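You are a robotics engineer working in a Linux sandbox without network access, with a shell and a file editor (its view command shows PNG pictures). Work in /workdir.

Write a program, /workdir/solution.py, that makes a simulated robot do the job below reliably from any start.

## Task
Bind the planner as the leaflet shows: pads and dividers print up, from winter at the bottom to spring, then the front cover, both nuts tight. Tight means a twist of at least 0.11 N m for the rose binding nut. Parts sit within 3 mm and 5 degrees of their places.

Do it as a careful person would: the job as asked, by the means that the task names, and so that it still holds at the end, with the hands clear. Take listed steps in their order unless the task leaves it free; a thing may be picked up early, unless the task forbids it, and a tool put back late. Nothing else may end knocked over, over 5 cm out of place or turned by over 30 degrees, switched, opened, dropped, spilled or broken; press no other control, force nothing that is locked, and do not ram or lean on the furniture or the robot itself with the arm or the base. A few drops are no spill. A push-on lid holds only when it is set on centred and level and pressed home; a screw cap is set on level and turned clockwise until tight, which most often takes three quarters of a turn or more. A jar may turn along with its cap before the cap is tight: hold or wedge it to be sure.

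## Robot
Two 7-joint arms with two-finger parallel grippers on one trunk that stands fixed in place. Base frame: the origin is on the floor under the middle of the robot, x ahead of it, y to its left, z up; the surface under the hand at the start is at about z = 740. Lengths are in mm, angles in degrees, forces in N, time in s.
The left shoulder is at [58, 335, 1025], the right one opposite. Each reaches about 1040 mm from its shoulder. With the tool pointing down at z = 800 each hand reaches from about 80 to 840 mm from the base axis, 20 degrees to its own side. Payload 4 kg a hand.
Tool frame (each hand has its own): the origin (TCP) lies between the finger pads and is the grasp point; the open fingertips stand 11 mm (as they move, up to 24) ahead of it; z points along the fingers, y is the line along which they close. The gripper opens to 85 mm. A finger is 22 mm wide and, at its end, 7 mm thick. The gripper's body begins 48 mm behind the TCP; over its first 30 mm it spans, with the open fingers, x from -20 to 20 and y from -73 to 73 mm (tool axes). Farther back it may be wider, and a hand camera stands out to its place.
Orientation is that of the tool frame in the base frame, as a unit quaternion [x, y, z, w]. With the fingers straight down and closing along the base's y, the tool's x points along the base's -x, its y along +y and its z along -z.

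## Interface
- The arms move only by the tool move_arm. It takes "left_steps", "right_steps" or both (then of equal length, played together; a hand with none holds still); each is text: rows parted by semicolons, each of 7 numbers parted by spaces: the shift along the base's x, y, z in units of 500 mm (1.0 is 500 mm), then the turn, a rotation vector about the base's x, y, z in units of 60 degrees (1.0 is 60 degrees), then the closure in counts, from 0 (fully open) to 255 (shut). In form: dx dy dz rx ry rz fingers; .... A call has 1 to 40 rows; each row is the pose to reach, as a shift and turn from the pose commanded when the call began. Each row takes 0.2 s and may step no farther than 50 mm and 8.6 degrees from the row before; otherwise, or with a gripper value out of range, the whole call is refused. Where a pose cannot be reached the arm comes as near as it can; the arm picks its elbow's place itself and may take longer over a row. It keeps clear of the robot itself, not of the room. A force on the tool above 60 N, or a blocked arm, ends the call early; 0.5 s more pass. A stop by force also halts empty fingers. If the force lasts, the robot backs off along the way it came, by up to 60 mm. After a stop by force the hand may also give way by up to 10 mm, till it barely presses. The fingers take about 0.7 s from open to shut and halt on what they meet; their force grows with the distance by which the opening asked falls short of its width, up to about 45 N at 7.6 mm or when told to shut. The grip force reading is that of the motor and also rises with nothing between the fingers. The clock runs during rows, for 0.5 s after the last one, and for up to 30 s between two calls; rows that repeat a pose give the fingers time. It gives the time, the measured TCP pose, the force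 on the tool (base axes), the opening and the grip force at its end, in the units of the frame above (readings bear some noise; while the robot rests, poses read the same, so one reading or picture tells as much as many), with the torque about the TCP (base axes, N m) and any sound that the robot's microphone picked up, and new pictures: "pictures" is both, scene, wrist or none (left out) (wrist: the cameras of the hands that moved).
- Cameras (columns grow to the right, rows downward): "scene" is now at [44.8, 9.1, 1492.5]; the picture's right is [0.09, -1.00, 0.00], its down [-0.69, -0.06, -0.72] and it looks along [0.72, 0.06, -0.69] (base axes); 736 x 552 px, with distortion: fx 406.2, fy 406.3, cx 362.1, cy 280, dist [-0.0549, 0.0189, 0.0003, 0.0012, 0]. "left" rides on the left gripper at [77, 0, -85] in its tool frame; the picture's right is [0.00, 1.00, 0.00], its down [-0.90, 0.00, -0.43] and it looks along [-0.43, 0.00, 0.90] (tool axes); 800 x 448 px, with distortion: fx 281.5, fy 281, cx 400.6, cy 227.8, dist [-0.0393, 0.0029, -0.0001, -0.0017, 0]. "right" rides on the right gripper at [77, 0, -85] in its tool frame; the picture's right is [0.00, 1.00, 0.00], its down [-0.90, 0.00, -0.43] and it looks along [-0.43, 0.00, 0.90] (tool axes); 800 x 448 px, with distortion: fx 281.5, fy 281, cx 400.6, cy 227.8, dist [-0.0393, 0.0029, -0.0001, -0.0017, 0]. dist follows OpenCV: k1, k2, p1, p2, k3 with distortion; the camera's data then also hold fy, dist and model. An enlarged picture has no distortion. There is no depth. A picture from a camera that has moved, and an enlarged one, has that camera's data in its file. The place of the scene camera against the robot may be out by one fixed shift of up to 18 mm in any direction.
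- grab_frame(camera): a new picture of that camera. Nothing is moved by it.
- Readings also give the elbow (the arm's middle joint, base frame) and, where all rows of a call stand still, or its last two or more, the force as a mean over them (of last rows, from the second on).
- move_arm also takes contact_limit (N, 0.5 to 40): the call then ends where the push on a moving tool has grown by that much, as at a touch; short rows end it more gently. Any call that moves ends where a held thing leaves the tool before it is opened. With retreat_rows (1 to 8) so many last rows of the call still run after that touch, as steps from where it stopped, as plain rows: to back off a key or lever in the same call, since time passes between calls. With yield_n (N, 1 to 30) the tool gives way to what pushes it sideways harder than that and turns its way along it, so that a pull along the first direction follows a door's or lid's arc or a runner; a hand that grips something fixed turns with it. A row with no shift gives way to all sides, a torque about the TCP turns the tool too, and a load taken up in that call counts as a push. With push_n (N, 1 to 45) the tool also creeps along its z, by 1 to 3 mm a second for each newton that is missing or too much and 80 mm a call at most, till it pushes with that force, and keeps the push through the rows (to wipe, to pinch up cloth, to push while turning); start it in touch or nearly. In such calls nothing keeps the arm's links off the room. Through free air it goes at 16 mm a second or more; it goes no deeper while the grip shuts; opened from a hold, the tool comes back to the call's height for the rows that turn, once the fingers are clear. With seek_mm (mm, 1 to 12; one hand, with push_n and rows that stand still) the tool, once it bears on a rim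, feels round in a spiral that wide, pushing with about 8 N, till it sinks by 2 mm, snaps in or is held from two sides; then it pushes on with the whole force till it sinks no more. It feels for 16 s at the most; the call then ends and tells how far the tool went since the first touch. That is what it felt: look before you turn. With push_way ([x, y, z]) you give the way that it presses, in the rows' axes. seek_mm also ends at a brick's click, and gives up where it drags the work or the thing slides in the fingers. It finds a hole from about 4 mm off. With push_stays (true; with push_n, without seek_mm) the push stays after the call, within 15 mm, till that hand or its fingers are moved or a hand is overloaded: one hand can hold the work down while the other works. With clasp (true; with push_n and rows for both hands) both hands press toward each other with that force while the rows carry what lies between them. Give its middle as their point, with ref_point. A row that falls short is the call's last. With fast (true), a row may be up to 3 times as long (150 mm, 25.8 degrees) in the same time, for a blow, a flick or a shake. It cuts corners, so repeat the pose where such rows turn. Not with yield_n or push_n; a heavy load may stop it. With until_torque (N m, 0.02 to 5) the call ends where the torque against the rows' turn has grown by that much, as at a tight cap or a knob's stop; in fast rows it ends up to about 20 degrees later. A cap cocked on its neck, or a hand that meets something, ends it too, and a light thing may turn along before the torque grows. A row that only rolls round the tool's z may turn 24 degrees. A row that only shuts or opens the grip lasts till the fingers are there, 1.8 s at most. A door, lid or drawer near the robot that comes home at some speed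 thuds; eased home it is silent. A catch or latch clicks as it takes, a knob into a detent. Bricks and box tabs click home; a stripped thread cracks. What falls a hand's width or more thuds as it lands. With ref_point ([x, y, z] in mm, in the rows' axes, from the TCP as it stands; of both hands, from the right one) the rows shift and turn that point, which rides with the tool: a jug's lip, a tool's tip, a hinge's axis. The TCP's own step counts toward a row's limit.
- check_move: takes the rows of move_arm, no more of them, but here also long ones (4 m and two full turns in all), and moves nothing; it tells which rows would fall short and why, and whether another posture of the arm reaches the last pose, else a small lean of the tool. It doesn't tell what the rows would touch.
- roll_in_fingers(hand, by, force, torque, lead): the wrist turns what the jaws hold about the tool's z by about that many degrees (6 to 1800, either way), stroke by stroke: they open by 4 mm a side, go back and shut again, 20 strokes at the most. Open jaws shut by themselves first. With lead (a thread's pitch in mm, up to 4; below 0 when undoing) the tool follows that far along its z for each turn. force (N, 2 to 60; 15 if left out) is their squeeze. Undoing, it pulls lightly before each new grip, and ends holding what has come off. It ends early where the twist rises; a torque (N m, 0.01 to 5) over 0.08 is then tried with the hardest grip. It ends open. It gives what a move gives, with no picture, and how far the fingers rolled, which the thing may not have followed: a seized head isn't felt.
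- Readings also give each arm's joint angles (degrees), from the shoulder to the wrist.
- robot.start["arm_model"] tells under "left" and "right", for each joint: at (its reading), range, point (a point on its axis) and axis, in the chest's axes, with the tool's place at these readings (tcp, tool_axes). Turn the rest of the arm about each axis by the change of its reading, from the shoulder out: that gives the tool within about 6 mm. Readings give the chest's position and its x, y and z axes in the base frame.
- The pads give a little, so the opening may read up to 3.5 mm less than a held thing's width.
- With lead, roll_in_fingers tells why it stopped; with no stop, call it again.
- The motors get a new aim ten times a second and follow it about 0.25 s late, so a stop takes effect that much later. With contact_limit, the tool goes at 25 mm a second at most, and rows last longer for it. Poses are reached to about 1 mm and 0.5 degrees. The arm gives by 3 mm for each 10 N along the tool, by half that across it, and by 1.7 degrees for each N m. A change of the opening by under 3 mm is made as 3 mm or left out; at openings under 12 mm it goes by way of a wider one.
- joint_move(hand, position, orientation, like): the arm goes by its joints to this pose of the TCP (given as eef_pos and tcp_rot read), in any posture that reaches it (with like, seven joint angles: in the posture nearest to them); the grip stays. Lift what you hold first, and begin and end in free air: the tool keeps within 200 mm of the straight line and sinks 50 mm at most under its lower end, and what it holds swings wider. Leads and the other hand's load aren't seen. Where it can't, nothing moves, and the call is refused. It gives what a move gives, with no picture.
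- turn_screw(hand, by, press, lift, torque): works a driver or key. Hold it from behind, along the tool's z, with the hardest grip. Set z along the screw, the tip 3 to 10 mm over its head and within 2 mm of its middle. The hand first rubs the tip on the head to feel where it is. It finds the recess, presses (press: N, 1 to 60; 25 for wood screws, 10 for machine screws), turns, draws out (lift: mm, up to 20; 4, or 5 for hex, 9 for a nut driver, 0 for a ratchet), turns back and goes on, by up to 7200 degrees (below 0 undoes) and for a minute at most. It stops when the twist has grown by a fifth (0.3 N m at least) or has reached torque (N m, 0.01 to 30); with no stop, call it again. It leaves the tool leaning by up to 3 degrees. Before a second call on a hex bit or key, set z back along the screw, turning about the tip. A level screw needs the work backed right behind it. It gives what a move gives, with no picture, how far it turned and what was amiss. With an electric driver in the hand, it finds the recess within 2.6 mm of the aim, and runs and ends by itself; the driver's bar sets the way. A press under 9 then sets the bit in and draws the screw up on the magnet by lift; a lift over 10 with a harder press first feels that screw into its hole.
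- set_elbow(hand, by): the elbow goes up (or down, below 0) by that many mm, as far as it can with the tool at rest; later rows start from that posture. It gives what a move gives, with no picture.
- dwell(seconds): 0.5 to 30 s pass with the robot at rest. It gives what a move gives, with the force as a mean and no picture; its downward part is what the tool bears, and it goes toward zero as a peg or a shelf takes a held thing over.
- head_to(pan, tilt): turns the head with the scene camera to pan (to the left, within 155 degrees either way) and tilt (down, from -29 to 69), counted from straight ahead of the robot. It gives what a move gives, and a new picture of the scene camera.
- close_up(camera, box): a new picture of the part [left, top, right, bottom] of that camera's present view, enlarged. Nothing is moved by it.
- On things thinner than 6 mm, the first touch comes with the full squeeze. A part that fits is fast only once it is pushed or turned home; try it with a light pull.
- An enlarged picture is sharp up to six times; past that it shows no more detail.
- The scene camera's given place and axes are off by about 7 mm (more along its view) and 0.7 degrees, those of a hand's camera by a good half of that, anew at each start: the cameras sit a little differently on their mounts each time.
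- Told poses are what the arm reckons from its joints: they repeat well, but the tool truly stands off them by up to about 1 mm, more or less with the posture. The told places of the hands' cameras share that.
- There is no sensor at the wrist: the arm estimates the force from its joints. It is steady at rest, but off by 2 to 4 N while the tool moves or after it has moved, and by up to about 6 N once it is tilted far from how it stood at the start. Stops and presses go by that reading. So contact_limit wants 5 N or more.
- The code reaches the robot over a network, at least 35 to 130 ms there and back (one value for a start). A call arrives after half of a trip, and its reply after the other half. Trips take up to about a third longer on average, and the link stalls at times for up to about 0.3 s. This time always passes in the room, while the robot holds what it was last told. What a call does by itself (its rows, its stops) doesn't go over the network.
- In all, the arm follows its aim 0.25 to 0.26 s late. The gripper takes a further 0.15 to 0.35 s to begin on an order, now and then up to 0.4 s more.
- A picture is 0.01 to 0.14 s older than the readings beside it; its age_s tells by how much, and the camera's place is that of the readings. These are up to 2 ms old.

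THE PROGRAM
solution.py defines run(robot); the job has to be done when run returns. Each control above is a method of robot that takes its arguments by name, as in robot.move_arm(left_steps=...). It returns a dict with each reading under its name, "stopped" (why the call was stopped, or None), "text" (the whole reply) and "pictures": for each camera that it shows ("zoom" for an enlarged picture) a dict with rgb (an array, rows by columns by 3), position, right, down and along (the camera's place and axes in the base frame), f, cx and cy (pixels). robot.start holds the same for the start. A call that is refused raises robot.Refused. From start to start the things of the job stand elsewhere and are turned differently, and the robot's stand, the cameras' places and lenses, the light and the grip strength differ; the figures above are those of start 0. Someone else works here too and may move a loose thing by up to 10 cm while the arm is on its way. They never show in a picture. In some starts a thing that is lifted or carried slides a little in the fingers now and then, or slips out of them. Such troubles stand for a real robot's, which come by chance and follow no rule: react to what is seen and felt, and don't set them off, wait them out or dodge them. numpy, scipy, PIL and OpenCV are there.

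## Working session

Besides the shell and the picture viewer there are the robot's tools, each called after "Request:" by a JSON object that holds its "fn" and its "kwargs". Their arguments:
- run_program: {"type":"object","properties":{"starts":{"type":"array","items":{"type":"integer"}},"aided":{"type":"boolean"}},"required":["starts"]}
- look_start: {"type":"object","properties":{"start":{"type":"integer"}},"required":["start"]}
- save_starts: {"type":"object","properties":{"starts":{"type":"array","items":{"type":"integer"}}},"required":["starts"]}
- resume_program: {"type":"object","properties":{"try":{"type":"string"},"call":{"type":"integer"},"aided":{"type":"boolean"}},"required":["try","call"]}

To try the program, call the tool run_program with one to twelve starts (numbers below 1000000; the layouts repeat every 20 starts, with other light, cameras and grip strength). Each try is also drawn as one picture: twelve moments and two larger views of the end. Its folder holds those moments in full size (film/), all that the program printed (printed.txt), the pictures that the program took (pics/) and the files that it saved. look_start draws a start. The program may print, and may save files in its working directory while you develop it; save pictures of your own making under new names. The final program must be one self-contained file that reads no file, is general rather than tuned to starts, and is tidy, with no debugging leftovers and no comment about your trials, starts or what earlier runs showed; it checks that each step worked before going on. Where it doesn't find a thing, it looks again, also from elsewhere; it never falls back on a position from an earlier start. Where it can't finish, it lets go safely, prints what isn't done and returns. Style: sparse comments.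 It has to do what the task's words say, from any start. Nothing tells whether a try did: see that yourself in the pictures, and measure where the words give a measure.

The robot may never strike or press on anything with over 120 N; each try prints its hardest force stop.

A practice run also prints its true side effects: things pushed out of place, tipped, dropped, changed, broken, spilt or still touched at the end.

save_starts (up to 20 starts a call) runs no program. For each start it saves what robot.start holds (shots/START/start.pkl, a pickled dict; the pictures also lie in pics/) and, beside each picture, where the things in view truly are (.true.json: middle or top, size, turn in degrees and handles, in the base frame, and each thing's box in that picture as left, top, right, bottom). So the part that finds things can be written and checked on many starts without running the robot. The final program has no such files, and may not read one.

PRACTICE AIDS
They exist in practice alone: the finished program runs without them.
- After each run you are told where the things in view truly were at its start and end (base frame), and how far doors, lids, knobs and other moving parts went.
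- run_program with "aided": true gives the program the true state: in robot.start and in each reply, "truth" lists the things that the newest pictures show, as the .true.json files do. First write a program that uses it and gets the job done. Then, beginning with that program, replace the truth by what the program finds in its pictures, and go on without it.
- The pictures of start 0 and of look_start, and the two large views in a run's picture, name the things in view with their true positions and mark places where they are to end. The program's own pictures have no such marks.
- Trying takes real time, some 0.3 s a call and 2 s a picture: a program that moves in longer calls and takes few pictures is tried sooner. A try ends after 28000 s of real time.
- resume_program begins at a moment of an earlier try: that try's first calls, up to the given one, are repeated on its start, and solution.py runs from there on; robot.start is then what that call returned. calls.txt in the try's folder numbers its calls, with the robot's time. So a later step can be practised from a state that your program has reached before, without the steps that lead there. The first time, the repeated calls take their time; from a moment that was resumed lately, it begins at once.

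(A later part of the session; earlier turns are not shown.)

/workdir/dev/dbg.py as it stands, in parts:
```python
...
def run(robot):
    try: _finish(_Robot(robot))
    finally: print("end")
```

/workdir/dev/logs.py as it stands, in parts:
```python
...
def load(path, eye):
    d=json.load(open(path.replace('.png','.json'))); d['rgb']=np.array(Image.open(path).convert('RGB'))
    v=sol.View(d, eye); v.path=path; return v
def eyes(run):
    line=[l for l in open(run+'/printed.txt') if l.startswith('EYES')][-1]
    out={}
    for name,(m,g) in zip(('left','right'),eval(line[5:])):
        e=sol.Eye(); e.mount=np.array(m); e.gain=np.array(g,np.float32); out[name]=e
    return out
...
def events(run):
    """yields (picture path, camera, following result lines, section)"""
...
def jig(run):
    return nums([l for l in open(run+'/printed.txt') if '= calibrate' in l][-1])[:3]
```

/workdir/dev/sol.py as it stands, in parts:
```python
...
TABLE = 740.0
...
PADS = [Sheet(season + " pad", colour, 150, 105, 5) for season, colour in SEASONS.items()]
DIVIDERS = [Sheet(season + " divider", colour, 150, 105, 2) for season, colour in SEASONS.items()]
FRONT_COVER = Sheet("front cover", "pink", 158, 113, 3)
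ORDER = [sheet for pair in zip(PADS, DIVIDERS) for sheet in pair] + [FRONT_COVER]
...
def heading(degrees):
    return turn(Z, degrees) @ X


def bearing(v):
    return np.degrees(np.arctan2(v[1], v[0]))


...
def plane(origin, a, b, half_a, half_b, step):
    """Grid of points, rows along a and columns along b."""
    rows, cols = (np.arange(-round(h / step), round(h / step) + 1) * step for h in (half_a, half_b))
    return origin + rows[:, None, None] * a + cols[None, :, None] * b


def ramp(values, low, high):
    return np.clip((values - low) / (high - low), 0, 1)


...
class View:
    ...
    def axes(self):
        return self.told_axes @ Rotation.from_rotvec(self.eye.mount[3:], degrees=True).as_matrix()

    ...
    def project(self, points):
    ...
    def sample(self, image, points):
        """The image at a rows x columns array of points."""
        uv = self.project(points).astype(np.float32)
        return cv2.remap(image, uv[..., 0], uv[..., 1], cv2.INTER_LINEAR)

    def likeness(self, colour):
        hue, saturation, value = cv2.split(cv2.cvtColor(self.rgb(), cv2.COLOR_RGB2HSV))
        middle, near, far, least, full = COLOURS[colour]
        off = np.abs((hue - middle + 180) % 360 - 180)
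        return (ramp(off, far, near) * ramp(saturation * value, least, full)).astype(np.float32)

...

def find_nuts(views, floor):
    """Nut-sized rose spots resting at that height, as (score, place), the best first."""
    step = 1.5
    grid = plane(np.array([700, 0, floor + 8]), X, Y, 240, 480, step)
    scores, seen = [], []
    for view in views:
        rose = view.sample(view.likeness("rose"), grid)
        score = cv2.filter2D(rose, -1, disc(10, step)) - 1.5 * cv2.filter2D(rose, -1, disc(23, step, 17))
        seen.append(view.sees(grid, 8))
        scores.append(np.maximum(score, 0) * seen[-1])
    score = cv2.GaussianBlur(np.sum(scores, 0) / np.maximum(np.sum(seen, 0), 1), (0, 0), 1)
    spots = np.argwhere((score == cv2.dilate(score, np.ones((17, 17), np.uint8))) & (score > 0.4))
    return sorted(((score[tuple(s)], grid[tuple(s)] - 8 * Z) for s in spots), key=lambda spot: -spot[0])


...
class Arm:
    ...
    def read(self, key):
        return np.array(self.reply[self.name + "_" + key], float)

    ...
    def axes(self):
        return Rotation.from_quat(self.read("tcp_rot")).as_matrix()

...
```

Request:
{"fn": "run_program", "kwargs": {"starts": [9,11,16,18], "aided": true}}

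```text
start 9: the program crashed; ended at 232 s after 156 calls; force stops 0; side effects: none; picture: runs/014_start9/film.png
truly, at the start (base frame, mm): blue page pad middle [691.0, -202.0, 800.0], turned 1.0 degrees; blue tab divider middle [714.0, 414.0, 807.0], turned 153.0 degrees; orange page pad middle [690.0, -122.0, 800.0], turned 1.0 degrees; orange tab divider middle [659.0, 308.0, 807.0], turned 153.0 degrees; yellow page pad middle [692.0, -242.0, 800.0], turned 1.0 degrees; yellow tab divider middle [732.0, 450.0, 807.0], turned 153.0 degrees; green page pad middle [690.0, -162.0, 800.0], turned 1.0 degrees; green tab divider middle [677.0, 343.0, 807.0], turned 153.0 degrees; planner front cover middle [696.0, 379.0, 804.0], turned 153.0 degrees; rose binding nut middle [622.0, 117.0, 746.0], turned -119.0 degrees; rose binding nut middle [617.0, 13.0, 746.0], turned 133.0 degrees; planner back cover middle [765.0, 70.0, 796.0], turned -90.0 degrees; pad rack middle [691.0, -182.0, 771.0], turned -89.0 degrees; tab rack middle [696.0, 379.0, 771.0], turned -117.0 degrees
truly, at the end (base frame, mm): blue page pad middle [551.0, -65.0, 742.0], turned -35.0 degrees; blue tab divider middle [714.0, 414.0, 807.0], turned 153.0 degrees; orange page pad middle [690.0, -122.0, 800.0], turned 1.0 degrees; orange tab divider middle [658.0, 306.0, 807.0], turned 153.0 degrees; yellow page pad middle [692.0, -242.0, 800.0], turned 1.0 degrees; yellow tab divider middle [674.0, 319.0, 868.0], turned 178.0 degrees; green page pad middle [582.0, 57.0, 750.0], turned -39.0 degrees; green tab divider middle [677.0, 342.0, 807.0], turned 153.0 degrees; planner front cover middle [696.0, 379.0, 804.0], turned 153.0 degrees; rose binding nut middle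 [622.0, 117.0, 746.0], turned -119.0 degrees; tab rack middle [696.0, 379.0, 771.0], turned -117.0 degrees; pad rack middle [691.0, -182.0, 771.0], turned -89.0 degrees; teal earbud case middle [605.0, 660.0, 752.0], turned -20.0 degrees; orange battery case middle [700.0, 670.0, 750.0], turned -10.0 degrees; folded red tripod middle [808.0, 629.0, 753.0], turned 5.0 degrees; pink travel mouse middle [620.0, 745.0, 755.0], turned -4.0 degrees
297.   853.  ], -31.00)
## refind_rack (-)
139 t=213.3 move l p[656.6 310.6 960. ] q[ -4  44 -14  58  10  79  19] F[ 0.6 -0.5 -1.7] T[0.14 0.01 0.03] w85.3 g0 
140 t=215.4 join l p[ 589.9  280.1 1009.8] q[ 0 32 -9 69  5 78 -9] F[ 0.7 -0.4  0.5] T[0.13 0.05 0.02] w85.3 g0 
141 t=217.2 move l p[ 602.   261.6 1009.4] q[  3  18  -9 100  13  36 -20] F[-0.9  0.5  0. ] T[-0.03 -0.24 -0.07] w85.3 g0 
142 pic grab_frame left
143 t=219.0 move l p[ 602.2  381.6 1008.3] q[-17  18 -12 100   2  35   5] F[-0.7 -0.6 -0.4] T[ 0.05 -0.28  0.01] w85.3 g0 
144 pic grab_frame left
145 t=220.4 move l p[ 601.2  451.9 1008.7] q[-29  19 -15  98  -4  36  19] F[-0.9 -1.1  0.1] T[ 0.06 -0.11  0.05] w85.3 g0 
146 pic grab_frame left
   = find_slots (0.18, [693.08 381.74 861.  ], -27.00, {..})
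147 t=224.1 move l p[657.3 309.9 903.6] q[ -4  47 -13  63  10  71  19] F[-0.8  0.4  0.2] T[ 0.05 -0.23 -0.02] w85.3 g0 
148 pic grab_frame left
   = find_edge (0.03, [652.6  296.76 853.  ], -29.00)
## refind_rack (-)
149 t=225.2 move l p[657.  310.4 960.7] q[ -4  44 -14  58  10  79  19] F[ 0.7  0.6 -0.1] T[0.05 0.05 0.11] w85.3 g0 
150 t=227.4 join l p[ 589.7  280.  1009.8] q[  0  33 -10  69   6  79  -9] F[ 0.5 -0.1 -0.1] T[0.1  0.09 0.04] w85.3 g0 
151 t=229.1 move l p[ 602.   261.9 1009.2] q[  3  18  -9 100  12  36 -19] F[ 0.5 -0.7  0.6] T[0.19 0.11 0.06] w85.3 g0 
152 pic grab_frame left
153 t=230.7 move l p[ 601.9  381.7 1008.4] q[-17  17 -12 101   1  34   5] F[-0.4 -0.2 -0.2] T[ 0.04 -0.15  0.05] w85.3 g0 
154 pic grab_frame left
155 t=232.1 move l p[ 601.9  451.3 1009.2] q[-28  19 -14  98  -4  36  18] F[-0.1  0.2 -0.3] T[ 0.04 -0.19 -0.06] w85.3 g0 
156 pic grab_frame left
   = find_slots (0.19, [693.08 381.74 861.  ], -27.00, {..})
Traceback (most recent call last):
  File "solution.py", line 1208, in run
    drop(job, (DIVIDERS + [FRONT_COVER])[k[3] if rng.random() < 0.6 else 4], int(rng.integers(5, 16))); report(job, robot)
    ~~~~^^^^^^^^^^^^^^^^^^^^^^^^^^^^^^^^^^^^^^^^^^^^^^^^^^^^^^^^^^^^^^^^^^^^^^^^^^^^^^^^^^^^^^^^^^^^^^
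  File "solution.py", line 1183, in drop
    hold = job.pick_sheet(rack, sheet)
  File "solution.py", line 738, in pick_sheet
    raise Retry("the %s was not found in its rack" % sheet.name)
<run_path>.Retry: the autumn divider was not found in its rack

start 11: the program ran to its end; ended at 205 s after 122 calls; force stops 0; side effects: none; picture: runs/014_start11/film.png
truly, at the start (base frame, mm): blue page pad middle [699.0, -307.0, 800.0], turned 0.0 degrees; blue tab divider middle [688.0, 277.0, 807.0], turned -152.0 degrees; orange page pad middle [699.0, -227.0, 800.0], turned 0.0 degrees; orange tab divider middle [745.0, 171.0, 807.0], turned -152.0 degrees; yellow page pad middle [699.0, -347.0, 800.0], turned 0.0 degrees; yellow tab divider middle [670.0, 312.0, 807.0], turned -152.0 degrees; green page pad middle [699.0, -267.0, 800.0], turned 0.0 degrees; green tab divider middle [726.0, 206.0, 807.0], turned -152.0 degrees; planner front cover middle [707.0, 241.0, 804.0], turned -152.0 degrees; rose binding nut middle [699.0, 66.0, 746.0], turned -8.0 degrees; rose binding nut middle [675.0, -93.0, 746.0], turned -44.0 degrees; pad rack middle [699.0, -287.0, 771.0], turned -90.0 degrees; teal earbud case middle [655.0, 560.0, 752.0], turned -20.0 degrees; pink travel mouse middle [670.0, 645.0, 755.0], turned -4.0 degrees
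truly, at the end (base frame, mm): blue page pad middle [632.0, -39.0, 750.0], turned -61.0 degrees; blue tab divider middle [688.0, 277.0, 807.0], turned -152.0 degrees; orange page pad middle [699.0, -227.0, 800.0], turned 0.0 degrees; orange tab divider middle [585.0, -26.0, 749.0], turned -126.0 degrees; yellow page pad middle [708.0, -163.0, 775.0], turned -4.0 degrees; yellow tab divider middle [670.0, 312.0, 807.0], turned -152.0 degrees; green page pad middle [699.0, -267.0, 800.0], turned 0.0 degrees; green tab divider middle [650.0, -7.0, 741.0], turned -124.0 degrees; planner front cover middle [707.0, 241.0, 804.0], turned -152.0 degrees; rose binding nut middle [699.0, 66.0, 746.0], turned -8.0 degrees; rose binding nut middle [675.0, -93.0, 746.0], turned -44.0 degrees; pad rack middle [699.0, -287.0, 771.0], turned -90.0 degrees; tab rack middle [707.0, 241.0, 771.0], turned -62.0 degrees; teal earbud case middle [655.0, 560.0, 752.0], turned -20.0 degrees; planner back cover middle [815.0, -30.0, 796.0], turned -90.0 degrees; orange battery case middle [750.0, 570.0, 750.0], turned -10.0 degrees
46.0], -8.0, 0, [740.0, 752.0]), ('rose binding nut', [675.0, -93.0, 746.0], -44.0, 0, [740.0, 753.0]), ('tab rack', [707.0, 241.0, 771.0], -62.0, 0, [740.0, 802.0]), ('pad rack', [699.0, -287.0, 771.0], -90.0, 0, [740.0, 802.0])]
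118 t=199.7 move r p[ 661.8 -180.7 1008.2] q[ 13  27  -8  85  19  42 -31] F[ 0.7 -0.4  0.9] T[-0.28  0.22  0.11] w85.1 g0 
119 pic grab_frame right
TRUTH [('blue page pad', [632.0, -39.0, 750.0], -61.0, 5, [739.0, 761.0]), ('blue tab divider', [688.0, 277.0, 807.0], -152.0, 90, [748.0, 867.0]), ('orange page pad', [699.0, -227.0, 800.0], 0.0, 90, [748.0, 853.0]), ('orange tab divider', [585.0, -26.0, 749.0], -126.0, 5, [743.0, 756.0]), ('yellow page pad', [708.0, -163.0, 775.0], -4.0, 141, [740.0, 810.0]), ('yellow tab divider', [670.0, 312.0, 807.0], -152.0, 90, [748.0, 867.0]), ('green page pad', [699.0, -267.0, 800.0], 0.0, 90, [748.0, 853.0]), ('green tab divider', [650.0, -7.0, 741.0], -124.0, 180, [740.0, 742.0]), ('planner front cover', [707.0, 241.0, 804.0], -152.0, 90, [748.0, 861.0]), ('rose binding nut', [699.0, 66.0, 746.0], -8.0, 0, [740.0, 752.0]), ('rose binding nut', [675.0, -93.0, 746.0], -44.0, 0, [740.0, 753.0]), ('pad rack', [699.0, -287.0, 771.0], -90.0, 0, [740.0, 802.0]), ('tab rack', [707.0, 241.0, 771.0], -62.0, 0, [740.0, 802.0])]
120 t=201.7 move r p[ 562.2 -349.9 1008.9] q[-16  12 -15 107   3  33   1] F[-0.3  1.5  1.4] T[-0.6   0.03 -0.09] w85.1 g0 
121 pic grab_frame right
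TRUTH [('blue page pad', [632.0, -39.0, 750.0], -61.0, 5, [739.0, 761.0]), ('blue tab divider', [688.0, 277.0, 807.0], -152.0, 90, [748.0, 867.0]), ('orange page pad', [699.0, -227.0, 800.0], 0.0, 90, [748.0, 853.0]), ('orange tab divider', [585.0, -26.0, 749.0], -126.0, 5, [743.0, 756.0]), ('yellow page pad', [708.0, -163.0, 775.0], -4.0, 141, [740.0, 810.0]), ('yellow tab divider', [670.0, 312.0, 807.0], -152.0, 90, [748.0, 867.0]), ('green page pad', [699.0, -267.0, 800.0], 0.0, 90, [748.0, 853.0]), ('green tab divider', [650.0, -7.0, 741.0], -124.0, 180, [740.0, 742.0]), ('planner front cover', [707.0, 241.0, 804.0], -152.0, 90, [748.0, 861.0]), ('rose binding nut', [699.0, 66.0, 746.0], -8.0, 0, [740.0, 752.0]), ('rose binding nut', [675.0, -93.0, 746.0], -44.0, 0, [740.0, 753.0]), ('tab rack', [707.0, 241.0, 771.0], -62.0, 0, [740.0, 802.0]), ('pad rack', [699.0, -287.0, 771.0], -90.0, 0, [740.0, 802.0])]
122 t=204.8 join r p[ 590.  -280.  1009.7] q[ -2  33 -13  69   7  79 -10] F[-0.3 -0.4  1.9] T[-0.23 -0.13 -0.07] w85.1 g0

start 16: the program ran to its end; ended at 206 s after 122 calls; force stops 0; side effects: plan winter tab on the floor; picture: runs/014_start16/film.png
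truly, at the start (base frame, mm): blue page pad middle [744.0, -366.0, 800.0], turned -27.0 degrees; blue tab divider middle [730.0, 252.0, 807.0], turned 153.0 degrees; orange page pad middle [780.0, -295.0, 800.0], turned -27.0 degrees; orange tab divider middle [675.0, 146.0, 807.0], turned 153.0 degrees; yellow page pad middle [726.0, -402.0, 800.0], turned -27.0 degrees; yellow tab divider middle [748.0, 288.0, 807.0], turned 153.0 degrees; green page pad middle [762.0, -331.0, 800.0], turned -27.0 degrees; green tab divider middle [693.0, 181.0, 807.0], turned 153.0 degrees; planner front cover middle [712.0, 217.0, 804.0], turned 153.0 degrees; rose binding nut middle [658.0, -64.0, 746.0], turned -10.0 degrees; rose binding nut middle [622.0, -19.0, 746.0], turned 96.0 degrees; tab rack middle [712.0, 217.0, 771.0], turned -117.0 degrees; planner back cover middle [765.0, -80.0, 796.0], turned -90.0 degrees; pad rack middle [753.0, -348.0, 771.0], turned -117.0 degrees; planner leaflet middle [943.0, 42.0, 873.0], turned -91.0 degrees
truly, at the end (base frame, mm): blue page pad middle [744.0, -366.0, 800.0], turned -27.0 degrees; blue tab divider middle [226.0, -118.0, 39.0], turned -21.0 degrees; orange page pad middle [780.0, -295.0, 800.0], turned -27.0 degrees; orange tab divider middle [557.0, -55.0, 748.0], turned -132.0 degrees; yellow page pad middle [640.0, -233.0, 742.0], turned -28.0 degrees; yellow tab divider middle [749.0, 290.0, 808.0], turned 153.0 degrees; green page pad middle [552.0, 52.0, 742.0], turned -160.0 degrees; green tab divider middle [694.0, 182.0, 807.0], turned 153.0 degrees; planner front cover middle [712.0, 218.0, 804.0], turned 153.0 degrees; rose binding nut middle [658.0, -64.0, 746.0], turned -10.0 degrees; rose binding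 nut middle [622.0, -17.0, 746.0], turned 105.0 degrees; tab rack middle [712.0, 218.0, 771.0], turned -117.0 degrees; pad rack middle [753.0, -348.0, 771.0], turned -117.0 degrees; teal earbud case middle [605.0, 510.0, 752.0], turned -20.0 degrees; planner back cover middle [765.0, -80.0, 796.0], turned -90.0 degrees; orange battery case middle [700.0, 520.0, 750.0], turned -10.0 degrees
, [748.0, 861.0]), ('rose binding nut', [658.0, -64.0, 746.0], -10.0, 0, [740.0, 752.0]), ('rose binding nut', [622.0, -17.0, 746.0], 105.0, 0, [740.0, 753.0]), ('tab rack', [712.0, 218.0, 771.0], -117.0, 0, [740.0, 802.0])]
118 t=200.8 move r p[ 662.1 -231.5 1008.7] q[  5  26 -10  88  16  40 -23] F[-2.4 -1.4 -0.4] T[ 0.28 -0.28  0.14] w85.3 g0 
119 pic grab_frame right
TRUTH [('blue page pad', [744.0, -366.0, 800.0], -27.0, 90, [748.0, 853.0]), ('blue tab divider', [226.0, -118.0, 39.0], -20.0, 30, [-1.0, 79.0]), ('orange page pad', [780.0, -295.0, 800.0], -27.0, 90, [748.0, 853.0]), ('orange tab divider', [557.0, -55.0, 748.0], -132.0, 5, [739.0, 756.0]), ('yellow page pad', [640.0, -233.0, 742.0], -28.0, 180, [740.0, 745.0]), ('yellow tab divider', [749.0, 290.0, 808.0], 153.0, 89, [748.0, 867.0]), ('green page pad', [552.0, 52.0, 742.0], -160.0, 0, [740.0, 745.0]), ('green tab divider', [694.0, 182.0, 807.0], 153.0, 90, [748.0, 867.0]), ('planner front cover', [712.0, 218.0, 804.0], 153.0, 90, [748.0, 861.0]), ('rose binding nut', [658.0, -64.0, 746.0], -10.0, 0, [740.0, 752.0]), ('rose binding nut', [622.0, -17.0, 746.0], 105.0, 0, [740.0, 753.0]), ('tab rack', [712.0, 218.0, 771.0], -117.0, 0, [740.0, 802.0]), ('pad rack', [753.0, -348.0, 771.0], -117.0, 0, [740.0, 802.0])]
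120 t=202.8 move r p[ 561.5 -400.6 1008.9] q[-26  13 -17 107  -1  33  10] F[-1.8 -0.3  0.2] T[ 0.21 -0.23  0.07] w85.3 g0 
121 pic grab_frame right
TRUTH [('blue page pad', [744.0, -366.0, 800.0], -27.0, 90, [748.0, 853.0]), ('blue tab divider', [226.0, -118.0, 39.0], -20.0, 30, [-1.0, 79.0]), ('orange page pad', [780.0, -295.0, 800.0], -27.0, 90, [748.0, 853.0]), ('orange tab divider', [557.0, -55.0, 748.0], -132.0, 5, [739.0, 756.0]), ('yellow page pad', [640.0, -233.0, 742.0], -28.0, 180, [740.0, 745.0]), ('yellow tab divider', [749.0, 290.0, 808.0], 153.0, 89, [748.0, 867.0]), ('green page pad', [552.0, 52.0, 742.0], -160.0, 0, [740.0, 745.0]), ('green tab divider', [694.0, 182.0, 807.0], 153.0, 90, [748.0, 867.0]), ('planner front cover', [712.0, 218.0, 804.0], 153.0, 90, [748.0, 861.0]), ('rose binding nut', [658.0, -64.0, 746.0], -10.0, 0, [740.0, 752.0]), ('rose binding nut', [622.0, -17.0, 746.0], 105.0, 0, [740.0, 753.0]), ('tab rack', [712.0, 218.0, 771.0], -117.0, 0, [740.0, 802.0]), ('pad rack', [753.0, -348.0, 771.0], -117.0, 0, [740.0, 802.0])]
122 t=205.9 join r p[ 589.9 -280.5 1009.9] q[ -1  33 -12  69   6  79 -10] F[-3.4 -1.8  0.8] T[ 0.33 -0.45  0.13] w85.3 g0

start 18: the program ran to its end; ended at 207 s after 122 calls; force stops 0; side effects: none; picture: runs/014_start18/film.png
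truly, at the start (base frame, mm): blue page pad middle [728.0, -247.0, 800.0], turned 25.0 degrees; blue tab divider middle [679.0, 326.0, 807.0], turned -156.0 degrees; orange page pad middle [695.0, -174.0, 800.0], turned 25.0 degrees; orange tab divider middle [729.0, 217.0, 807.0], turned -156.0 degrees; yellow page pad middle [745.0, -283.0, 800.0], turned 25.0 degrees; yellow tab divider middle [663.0, 363.0, 807.0], turned -156.0 degrees; green page pad middle [712.0, -210.0, 800.0], turned 25.0 degrees; green tab divider middle [712.0, 253.0, 807.0], turned -156.0 degrees; planner front cover middle [696.0, 290.0, 804.0], turned -156.0 degrees; rose binding nut middle [622.0, 83.0, 746.0], turned -158.0 degrees; rose binding nut middle [598.0, -10.0, 746.0], turned -68.0 degrees; tab rack middle [696.0, 290.0, 771.0], turned -66.0 degrees; planner back cover middle [765.0, 20.0, 796.0], turned -90.0 degrees
truly, at the end (base frame, mm): blue page pad middle [728.0, -247.0, 800.0], turned 25.0 degrees; blue tab divider middle [639.0, 79.0, 764.0], turned 157.0 degrees; orange page pad middle [695.0, -174.0, 800.0], turned 25.0 degrees; orange tab divider middle [600.0, -8.0, 763.0], turned -118.0 degrees; yellow page pad middle [643.0, -82.0, 765.0], turned 13.0 degrees; yellow tab divider middle [663.0, 363.0, 807.0], turned -156.0 degrees; green page pad middle [522.0, -11.0, 742.0], turned -66.0 degrees; green tab divider middle [712.0, 254.0, 807.0], turned -156.0 degrees; planner front cover middle [696.0, 290.0, 804.0], turned -156.0 degrees; tab rack middle [696.0, 290.0, 771.0], turned -66.0 degrees; pad rack middle [720.0, -229.0, 771.0], turned -65.0 degrees; planner back cover middle [765.0, 20.0, 796.0], turned -90.0 degrees; teal earbud case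 middle [605.0, 610.0, 752.0], turned -20.0 degrees; orange battery case middle [700.0, 620.0, 750.0], turned -10.0 degrees
158.0, 0, [740.0, 752.0]), ('rose binding nut', [598.0, -10.0, 746.0], -68.0, 0, [740.0, 752.0]), ('tab rack', [696.0, 290.0, 771.0], -66.0, 0, [740.0, 802.0]), ('pad rack', [720.0, -229.0, 771.0], -65.0, 0, [740.0, 802.0])]
118 t=202.2 move r p[ 662.3 -130.6 1008.3] q[ 19  29  -7  82  20  45 -36] F[-0.3  0.   0.4] T[-0.02 -0.04 -0.11] w85.2 g0 
119 pic grab_frame right
TRUTH [('blue page pad', [728.0, -247.0, 800.0], 25.0, 90, [748.0, 853.0]), ('blue tab divider', [639.0, 79.0, 764.0], 157.0, 164, [738.0, 790.0]), ('orange page pad', [695.0, -174.0, 800.0], 25.0, 90, [748.0, 853.0]), ('orange tab divider', [600.0, -8.0, 763.0], -118.0, 13, [743.0, 784.0]), ('yellow page pad', [643.0, -82.0, 765.0], 13.0, 163, [740.0, 789.0]), ('yellow tab divider', [663.0, 363.0, 807.0], -156.0, 90, [748.0, 867.0]), ('green page pad', [522.0, -11.0, 742.0], -66.0, 13, [722.0, 762.0]), ('green tab divider', [712.0, 254.0, 807.0], -156.0, 90, [748.0, 867.0]), ('planner front cover', [696.0, 290.0, 804.0], -156.0, 90, [748.0, 861.0]), ('rose binding nut', [622.0, 83.0, 746.0], -158.0, 0, [740.0, 752.0]), ('rose binding nut', [598.0, -10.0, 746.0], -68.0, 0, [740.0, 752.0]), ('tab rack', [696.0, 290.0, 771.0], -66.0, 0, [740.0, 802.0]), ('pad rack', [720.0, -229.0, 771.0], -65.0, 0, [740.0, 802.0])]
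120 t=204.2 move r p[ 561.3 -300.5 1009.1] q[ -4  12 -11 108   8  33 -12] F[ 0.7 -0.3  1.4] T[ 0.    0.2  -0.02] w85.2 g0 
121 pic grab_frame right
TRUTH [('blue page pad', [728.0, -247.0, 800.0], 25.0, 90, [748.0, 853.0]), ('blue tab divider', [639.0, 79.0, 764.0], 157.0, 164, [738.0, 790.0]), ('orange page pad', [695.0, -174.0, 800.0], 25.0, 90, [748.0, 853.0]), ('orange tab divider', [600.0, -8.0, 763.0], -118.0, 13, [743.0, 784.0]), ('yellow page pad', [643.0, -82.0, 765.0], 13.0, 163, [740.0, 789.0]), ('yellow tab divider', [663.0, 363.0, 807.0], -156.0, 90, [748.0, 867.0]), ('green page pad', [522.0, -11.0, 742.0], -66.0, 13, [722.0, 762.0]), ('green tab divider', [712.0, 254.0, 807.0], -156.0, 90, [748.0, 867.0]), ('planner front cover', [696.0, 290.0, 804.0], -156.0, 90, [748.0, 861.0]), ('rose binding nut', [622.0, 83.0, 746.0], -158.0, 0, [740.0, 752.0]), ('rose binding nut', [598.0, -10.0, 746.0], -68.0, 0, [740.0, 752.0]), ('tab rack', [696.0, 290.0, 771.0], -66.0, 0, [740.0, 802.0]), ('pad rack', [720.0, -229.0, 771.0], -65.0, 0, [740.0, 802.0])]
122 t=207.3 join r p[ 590.4 -280.1 1010.1] q[  0  33 -11  69   6  79 -10] F[-0.9 -0.1  1.4] T[ 0.14 -0.17  0.01] w85.2 g0
```

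```bash
cd /workdir/dev && sed -i 's/    finally: print("end")/    finally: print(" " * 2500)/' dbg.py && python3 - <<'E'
s=open('sol.py').read()
new='''def outline(sheet, grow=0.0, count=8):
    """Points round the sheet in its own frame (x along the long edges), and their outward normals."""
    half = np.array([sheet.length, sheet.depth, 0]) / 2
    steps = (np.arange(count) + 0.5) / count * 2 - 1
    spots = [(sign * side + share * along, sign * side)
             for side, along in ((X, Y), (Y, X)) for sign in (-1, 1) for share in steps]
    points, normals = np.array(spots).transpose(1, 0, 2)
    return points * (half + grow), normals


def find_stray(views, sheet, low, high, hidden=()):
    """The sheet lying or leaning any way with its middle between `low` and `high`: score, middle, axes."""
    maps = []
    for view in views:
        colour, rgb = view.likeness(sheet.colour), view.rgb()
        for corners in hidden:
            cv2.fillConvexPoly(colour, cv2.convexHull(view.project(corners).astype(np.int32)), 0)
        white = ramp(rgb.min(2), 0.45, 0.6) * ramp(np.ptp(rgb, axis=2), 0.2, 0.12) * (sheet not in DIVIDERS)
        maps.append(np.dstack([colour, np.maximum(colour, 0.6 * white)]).astype(np.float32))
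    body = plane(np.zeros(3), X, Y, 48, 24, 24).reshape(-1, 3)

    def rate(middles, turns, blurred, width):
        inner, outer = outline(sheet, -width)[0], outline(sheet, 1.3 * width)[0]
        points = middles[:, None] + np.r_[inner, outer, body] @ turns.as_matrix().transpose(0, 2, 1)
        seen = np.mean([view.sample(image, points) for view, image in zip(views, blurred)], 0)
        rim, beyond, face = np.split(seen, [len(inner), 2 * len(inner)], 1)
        sunk = np.maximum(TABLE - 3 - points[..., 2], 0)[:, :len(inner)].mean(1)
        outside = np.any((middles < low) | (middles > high), 1)
        return rim[..., 0].mean(1) - beyond[..., 0].mean(1) + face[..., 1].mean(1) / 2 - sunk / 50 - outside

    rng = np.random.default_rng(0)
    middles = low + (high - low) * rng.random((30000, 3)) ** (1, 1, 2)
    tilts = rng.normal(0, 1, (len(middles), 3)) * (1, 1, 0) * rng.uniform(0, 1.2, (len(middles), 1))
    turns = Rotation.from_rotvec(tilts) * Rotation.from_rotvec(rng.uniform(0, np.pi, (len(middles), 1)) * Z)
    for keep, width, rounds in ((500, 12, 30), (150, 6, 50), (40, 3, 100), (10, 2, 150)):
        blurred = [cv2.GaussianBlur(image, (0, 0), width / 3) for image in maps]
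        scores = rate(middles, turns, blurred, width)
        best = np.argsort(-scores)[:keep]
        middles, turns, scores = middles[best], turns[best], scores[best]
        for _ in range(rounds):
            steps = rng.normal(0, width, (keep, 6)) * rng.uniform(0.1, 1.2, (keep, 1))
            trials = middles + steps[:, :3], Rotation.from_rotvec(steps[:, 3:], degrees=True) * turns
            marks = rate(*trials, blurred, width)
            better = (marks > scores)[:, None]
            middles, scores = np.where(better, trials[0], middles), np.maximum(marks, scores)
            turns = Rotation.from_quat(np.where(better, trials[1].as_quat(), turns.as_quat()))
    best = np.argmax(scores)
    return scores[best], middles[best], turns[best].as_matrix()


'''
s=s.replace("def find_nuts(",new+"def find_nuts(",1)
open('sol.py','w').write(s)
E
cat > t7.py <<'E'
import sys,time,cv2
from logs import *
from sol import *
np.set_printoptions(precision=1,suppress=True,linewidth=200)
NAME=lambda s: 'planner front cover' if s is FRONT_COVER else s.colour+(' page pad' if s in PADS else ' tab divider')
def cases(run):
    E=eyes(run); ev=events(run); k=0; pending=[]; views=[]; truth={}
    for l in open(run+'/printed.txt'):
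        if l.startswith('## drop'):
            n=l[8:].rsplit(' ',1)[0].strip(); pending.append(next((s for s in ORDER if s.name==n),DIVIDERS[0]))
        if re.match(r'\s*\d+ pic',l): last=ev[k]; k+=1
        if l.startswith('TRUTH'):
            views.append(load(last[0],E[last[1]])); truth.update({t[0]:t for t in eval(l[6:])})
            if len(views)==6:
                for s in pending: yield s,views,dict(truth)
                pending=[]; views=[]
if __name__=='__main__':
  tiles=[]
  for run in sys.argv[1:]:
    J=jig(run)
    for s,views,truth in cases(run):
        hidden=[]
        for o in ORDER:
            if o is not s and o.colour==s.colour and NAME(o) in truth:
                t=truth[NAME(o)]
                if t[3]==90: hidden.append(np.array([np.array(t[1])+heading(t[2])*a*80+Z*b*62+heading(t[2]+90)*c*4 for a in(-1,1) for b in(-1,1) for c in (-1,1)]))
        if s is FRONT_COVER: hidden.append(np.array([J+[a*62,b*84,0] for a in(-1,1) for b in(-1,1)]))
        t0=time.time()
        sc,m,R=find_stray(views,s,np.array([490,J[1]-450,738.]),np.array([860,J[1]+450,890.]),hidden)
        t=truth.get(NAME(s))
        print(run[-7:],s.name.ljust(15),'%.2f'%sc,m,'err',m-t[1],'tilt %.0f/%.0f'%(np.degrees(np.arccos(abs(R[2,2]))),t[3]),'yaw %.0f/%.0f'%(bearing(R[:,0])%180,t[2]%180),'%.1fs'%(time.time()-t0))
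        v=min(views,key=lambda v:np.linalg.norm(v.at-m-[-30,0,0])); im=(v.raw*255).astype(np.uint8).copy()
        cs=v.project(m+np.array([[a*s.length/2,b*s.depth/2,0] for a,b in((1,1),(1,-1),(-1,-1),(-1,1))])@R.T)
        cv2.polylines(im,[cs.round().astype(np.int32)],True,(255,0,0),1)
        c=np.clip(v.project(m).astype(int),140,[660,308]); tiles.append(im[c[1]-140:c[1]+140,c[0]-140:c[0]+140])
  while len(tiles)%5: tiles.append(tiles[0]*0)
  Image.fromarray(np.vstack([np.hstack(tiles[i:i+5]) for i in range(0,len(tiles),5)])).save('/workdir/v/a.png')
E
python3 t7.py ../runs/013_start12 ../runs/014_start9 ../runs/014_start11 ../runs/014_start16 ../runs/014_start18; grep -h "## drop" ../runs/014*/printed.txt | tr '\n' ';'
```

```text
start12 winter divider  0.88 [601.7  22.3 744. ] err [6.7 0.3 3. ] tilt 1/0 yaw 93/93 2.2s
_start9 winter pad      0.42 [592.6  -7.3 785. ] err [-0.4 18.7 -8. ] tilt 52/90 yaw 151/138 2.2s
_start9 summer divider  0.59 [674.6 326.3 865. ] err [ 0.6  7.3 -3. ] tilt 6/174 yaw 178/178 2.1s
_start9 spring pad      1.02 [582.5  56.8 752.7] err [ 0.5 -0.2  2.7] tilt 6/6 yaw 141/141 2.1s
start11 summer pad      0.59 [ 708.2 -163.9  774.9] err [ 0.2 -0.9 -0.1] tilt 37/141 yaw 174/174 2.2s
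start11 spring divider  1.25 [642.3   6.  748.1] err [-5.7  5.   1.1] tilt 5/175 yaw 54/54 2.1s
start11 winter pad      0.97 [630.5 -39.3 751.4] err [-0.5 -0.3  1.4] tilt 6/5 yaw 119/119 2.1s
start11 autumn divider  0.97 [588.8 -30.3 749.1] err [ 3.8 -4.3  0.1] tilt 6/5 yaw 54/54 2.1s
start16 summer pad      1.14 [ 640.6 -234.6  741.8] err [ 0.6 -1.6 -0.2] tilt 0/180 yaw 152/152 2.1s
start16 winter divider  0.35 [581.7  70.3 743.5] err [360.7 185.3 701.5] tilt 3/31 yaw 89/163 2.1s
start16 spring pad      1.06 [552.8  52.  742.6] err [ 0.8 -0.   0.6] tilt 1/0 yaw 19/20 2.1s
start16 autumn divider  1.11 [562.7 -60.  746.9] err [ 5.7 -5.  -1.1] tilt 5/5 yaw 47/48 2.1s
start18 summer pad      1.24 [645.7 -83.2 764.6] err [-0.3 -0.2 -0.4] tilt 18/162 yaw 15/14 2.1s
start18 winter divider  0.96 [642.5  84.6 765.9] err [2.5 6.6 1.9] tilt 15/164 yaw 157/158 2.1s
start18 spring pad      0.88 [528.6 -11.1 744.1] err [-0.4  0.9  1.1] tilt 11/13 yaw 114/114 2.1s
start18 autumn divider  1.20 [606.1 -12.6 763.5] err [ 6.1 -4.6  0.5] tilt 13/13 yaw 62/62 2.1s
## drop summer pad 2;## drop spring divider 3;## drop winter pad 14;## drop autumn divider 11;## drop summer pad 1;## drop winter divider 4;## drop spring pad 11;## drop autumn divider 13;## drop summer pad 3;## drop winter divider 2;## drop spring pad 11;## drop autumn divider 15;## drop winter pad 4;## drop summer divider 1;## drop spring pad 12;## drop autumn divider 14;
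```

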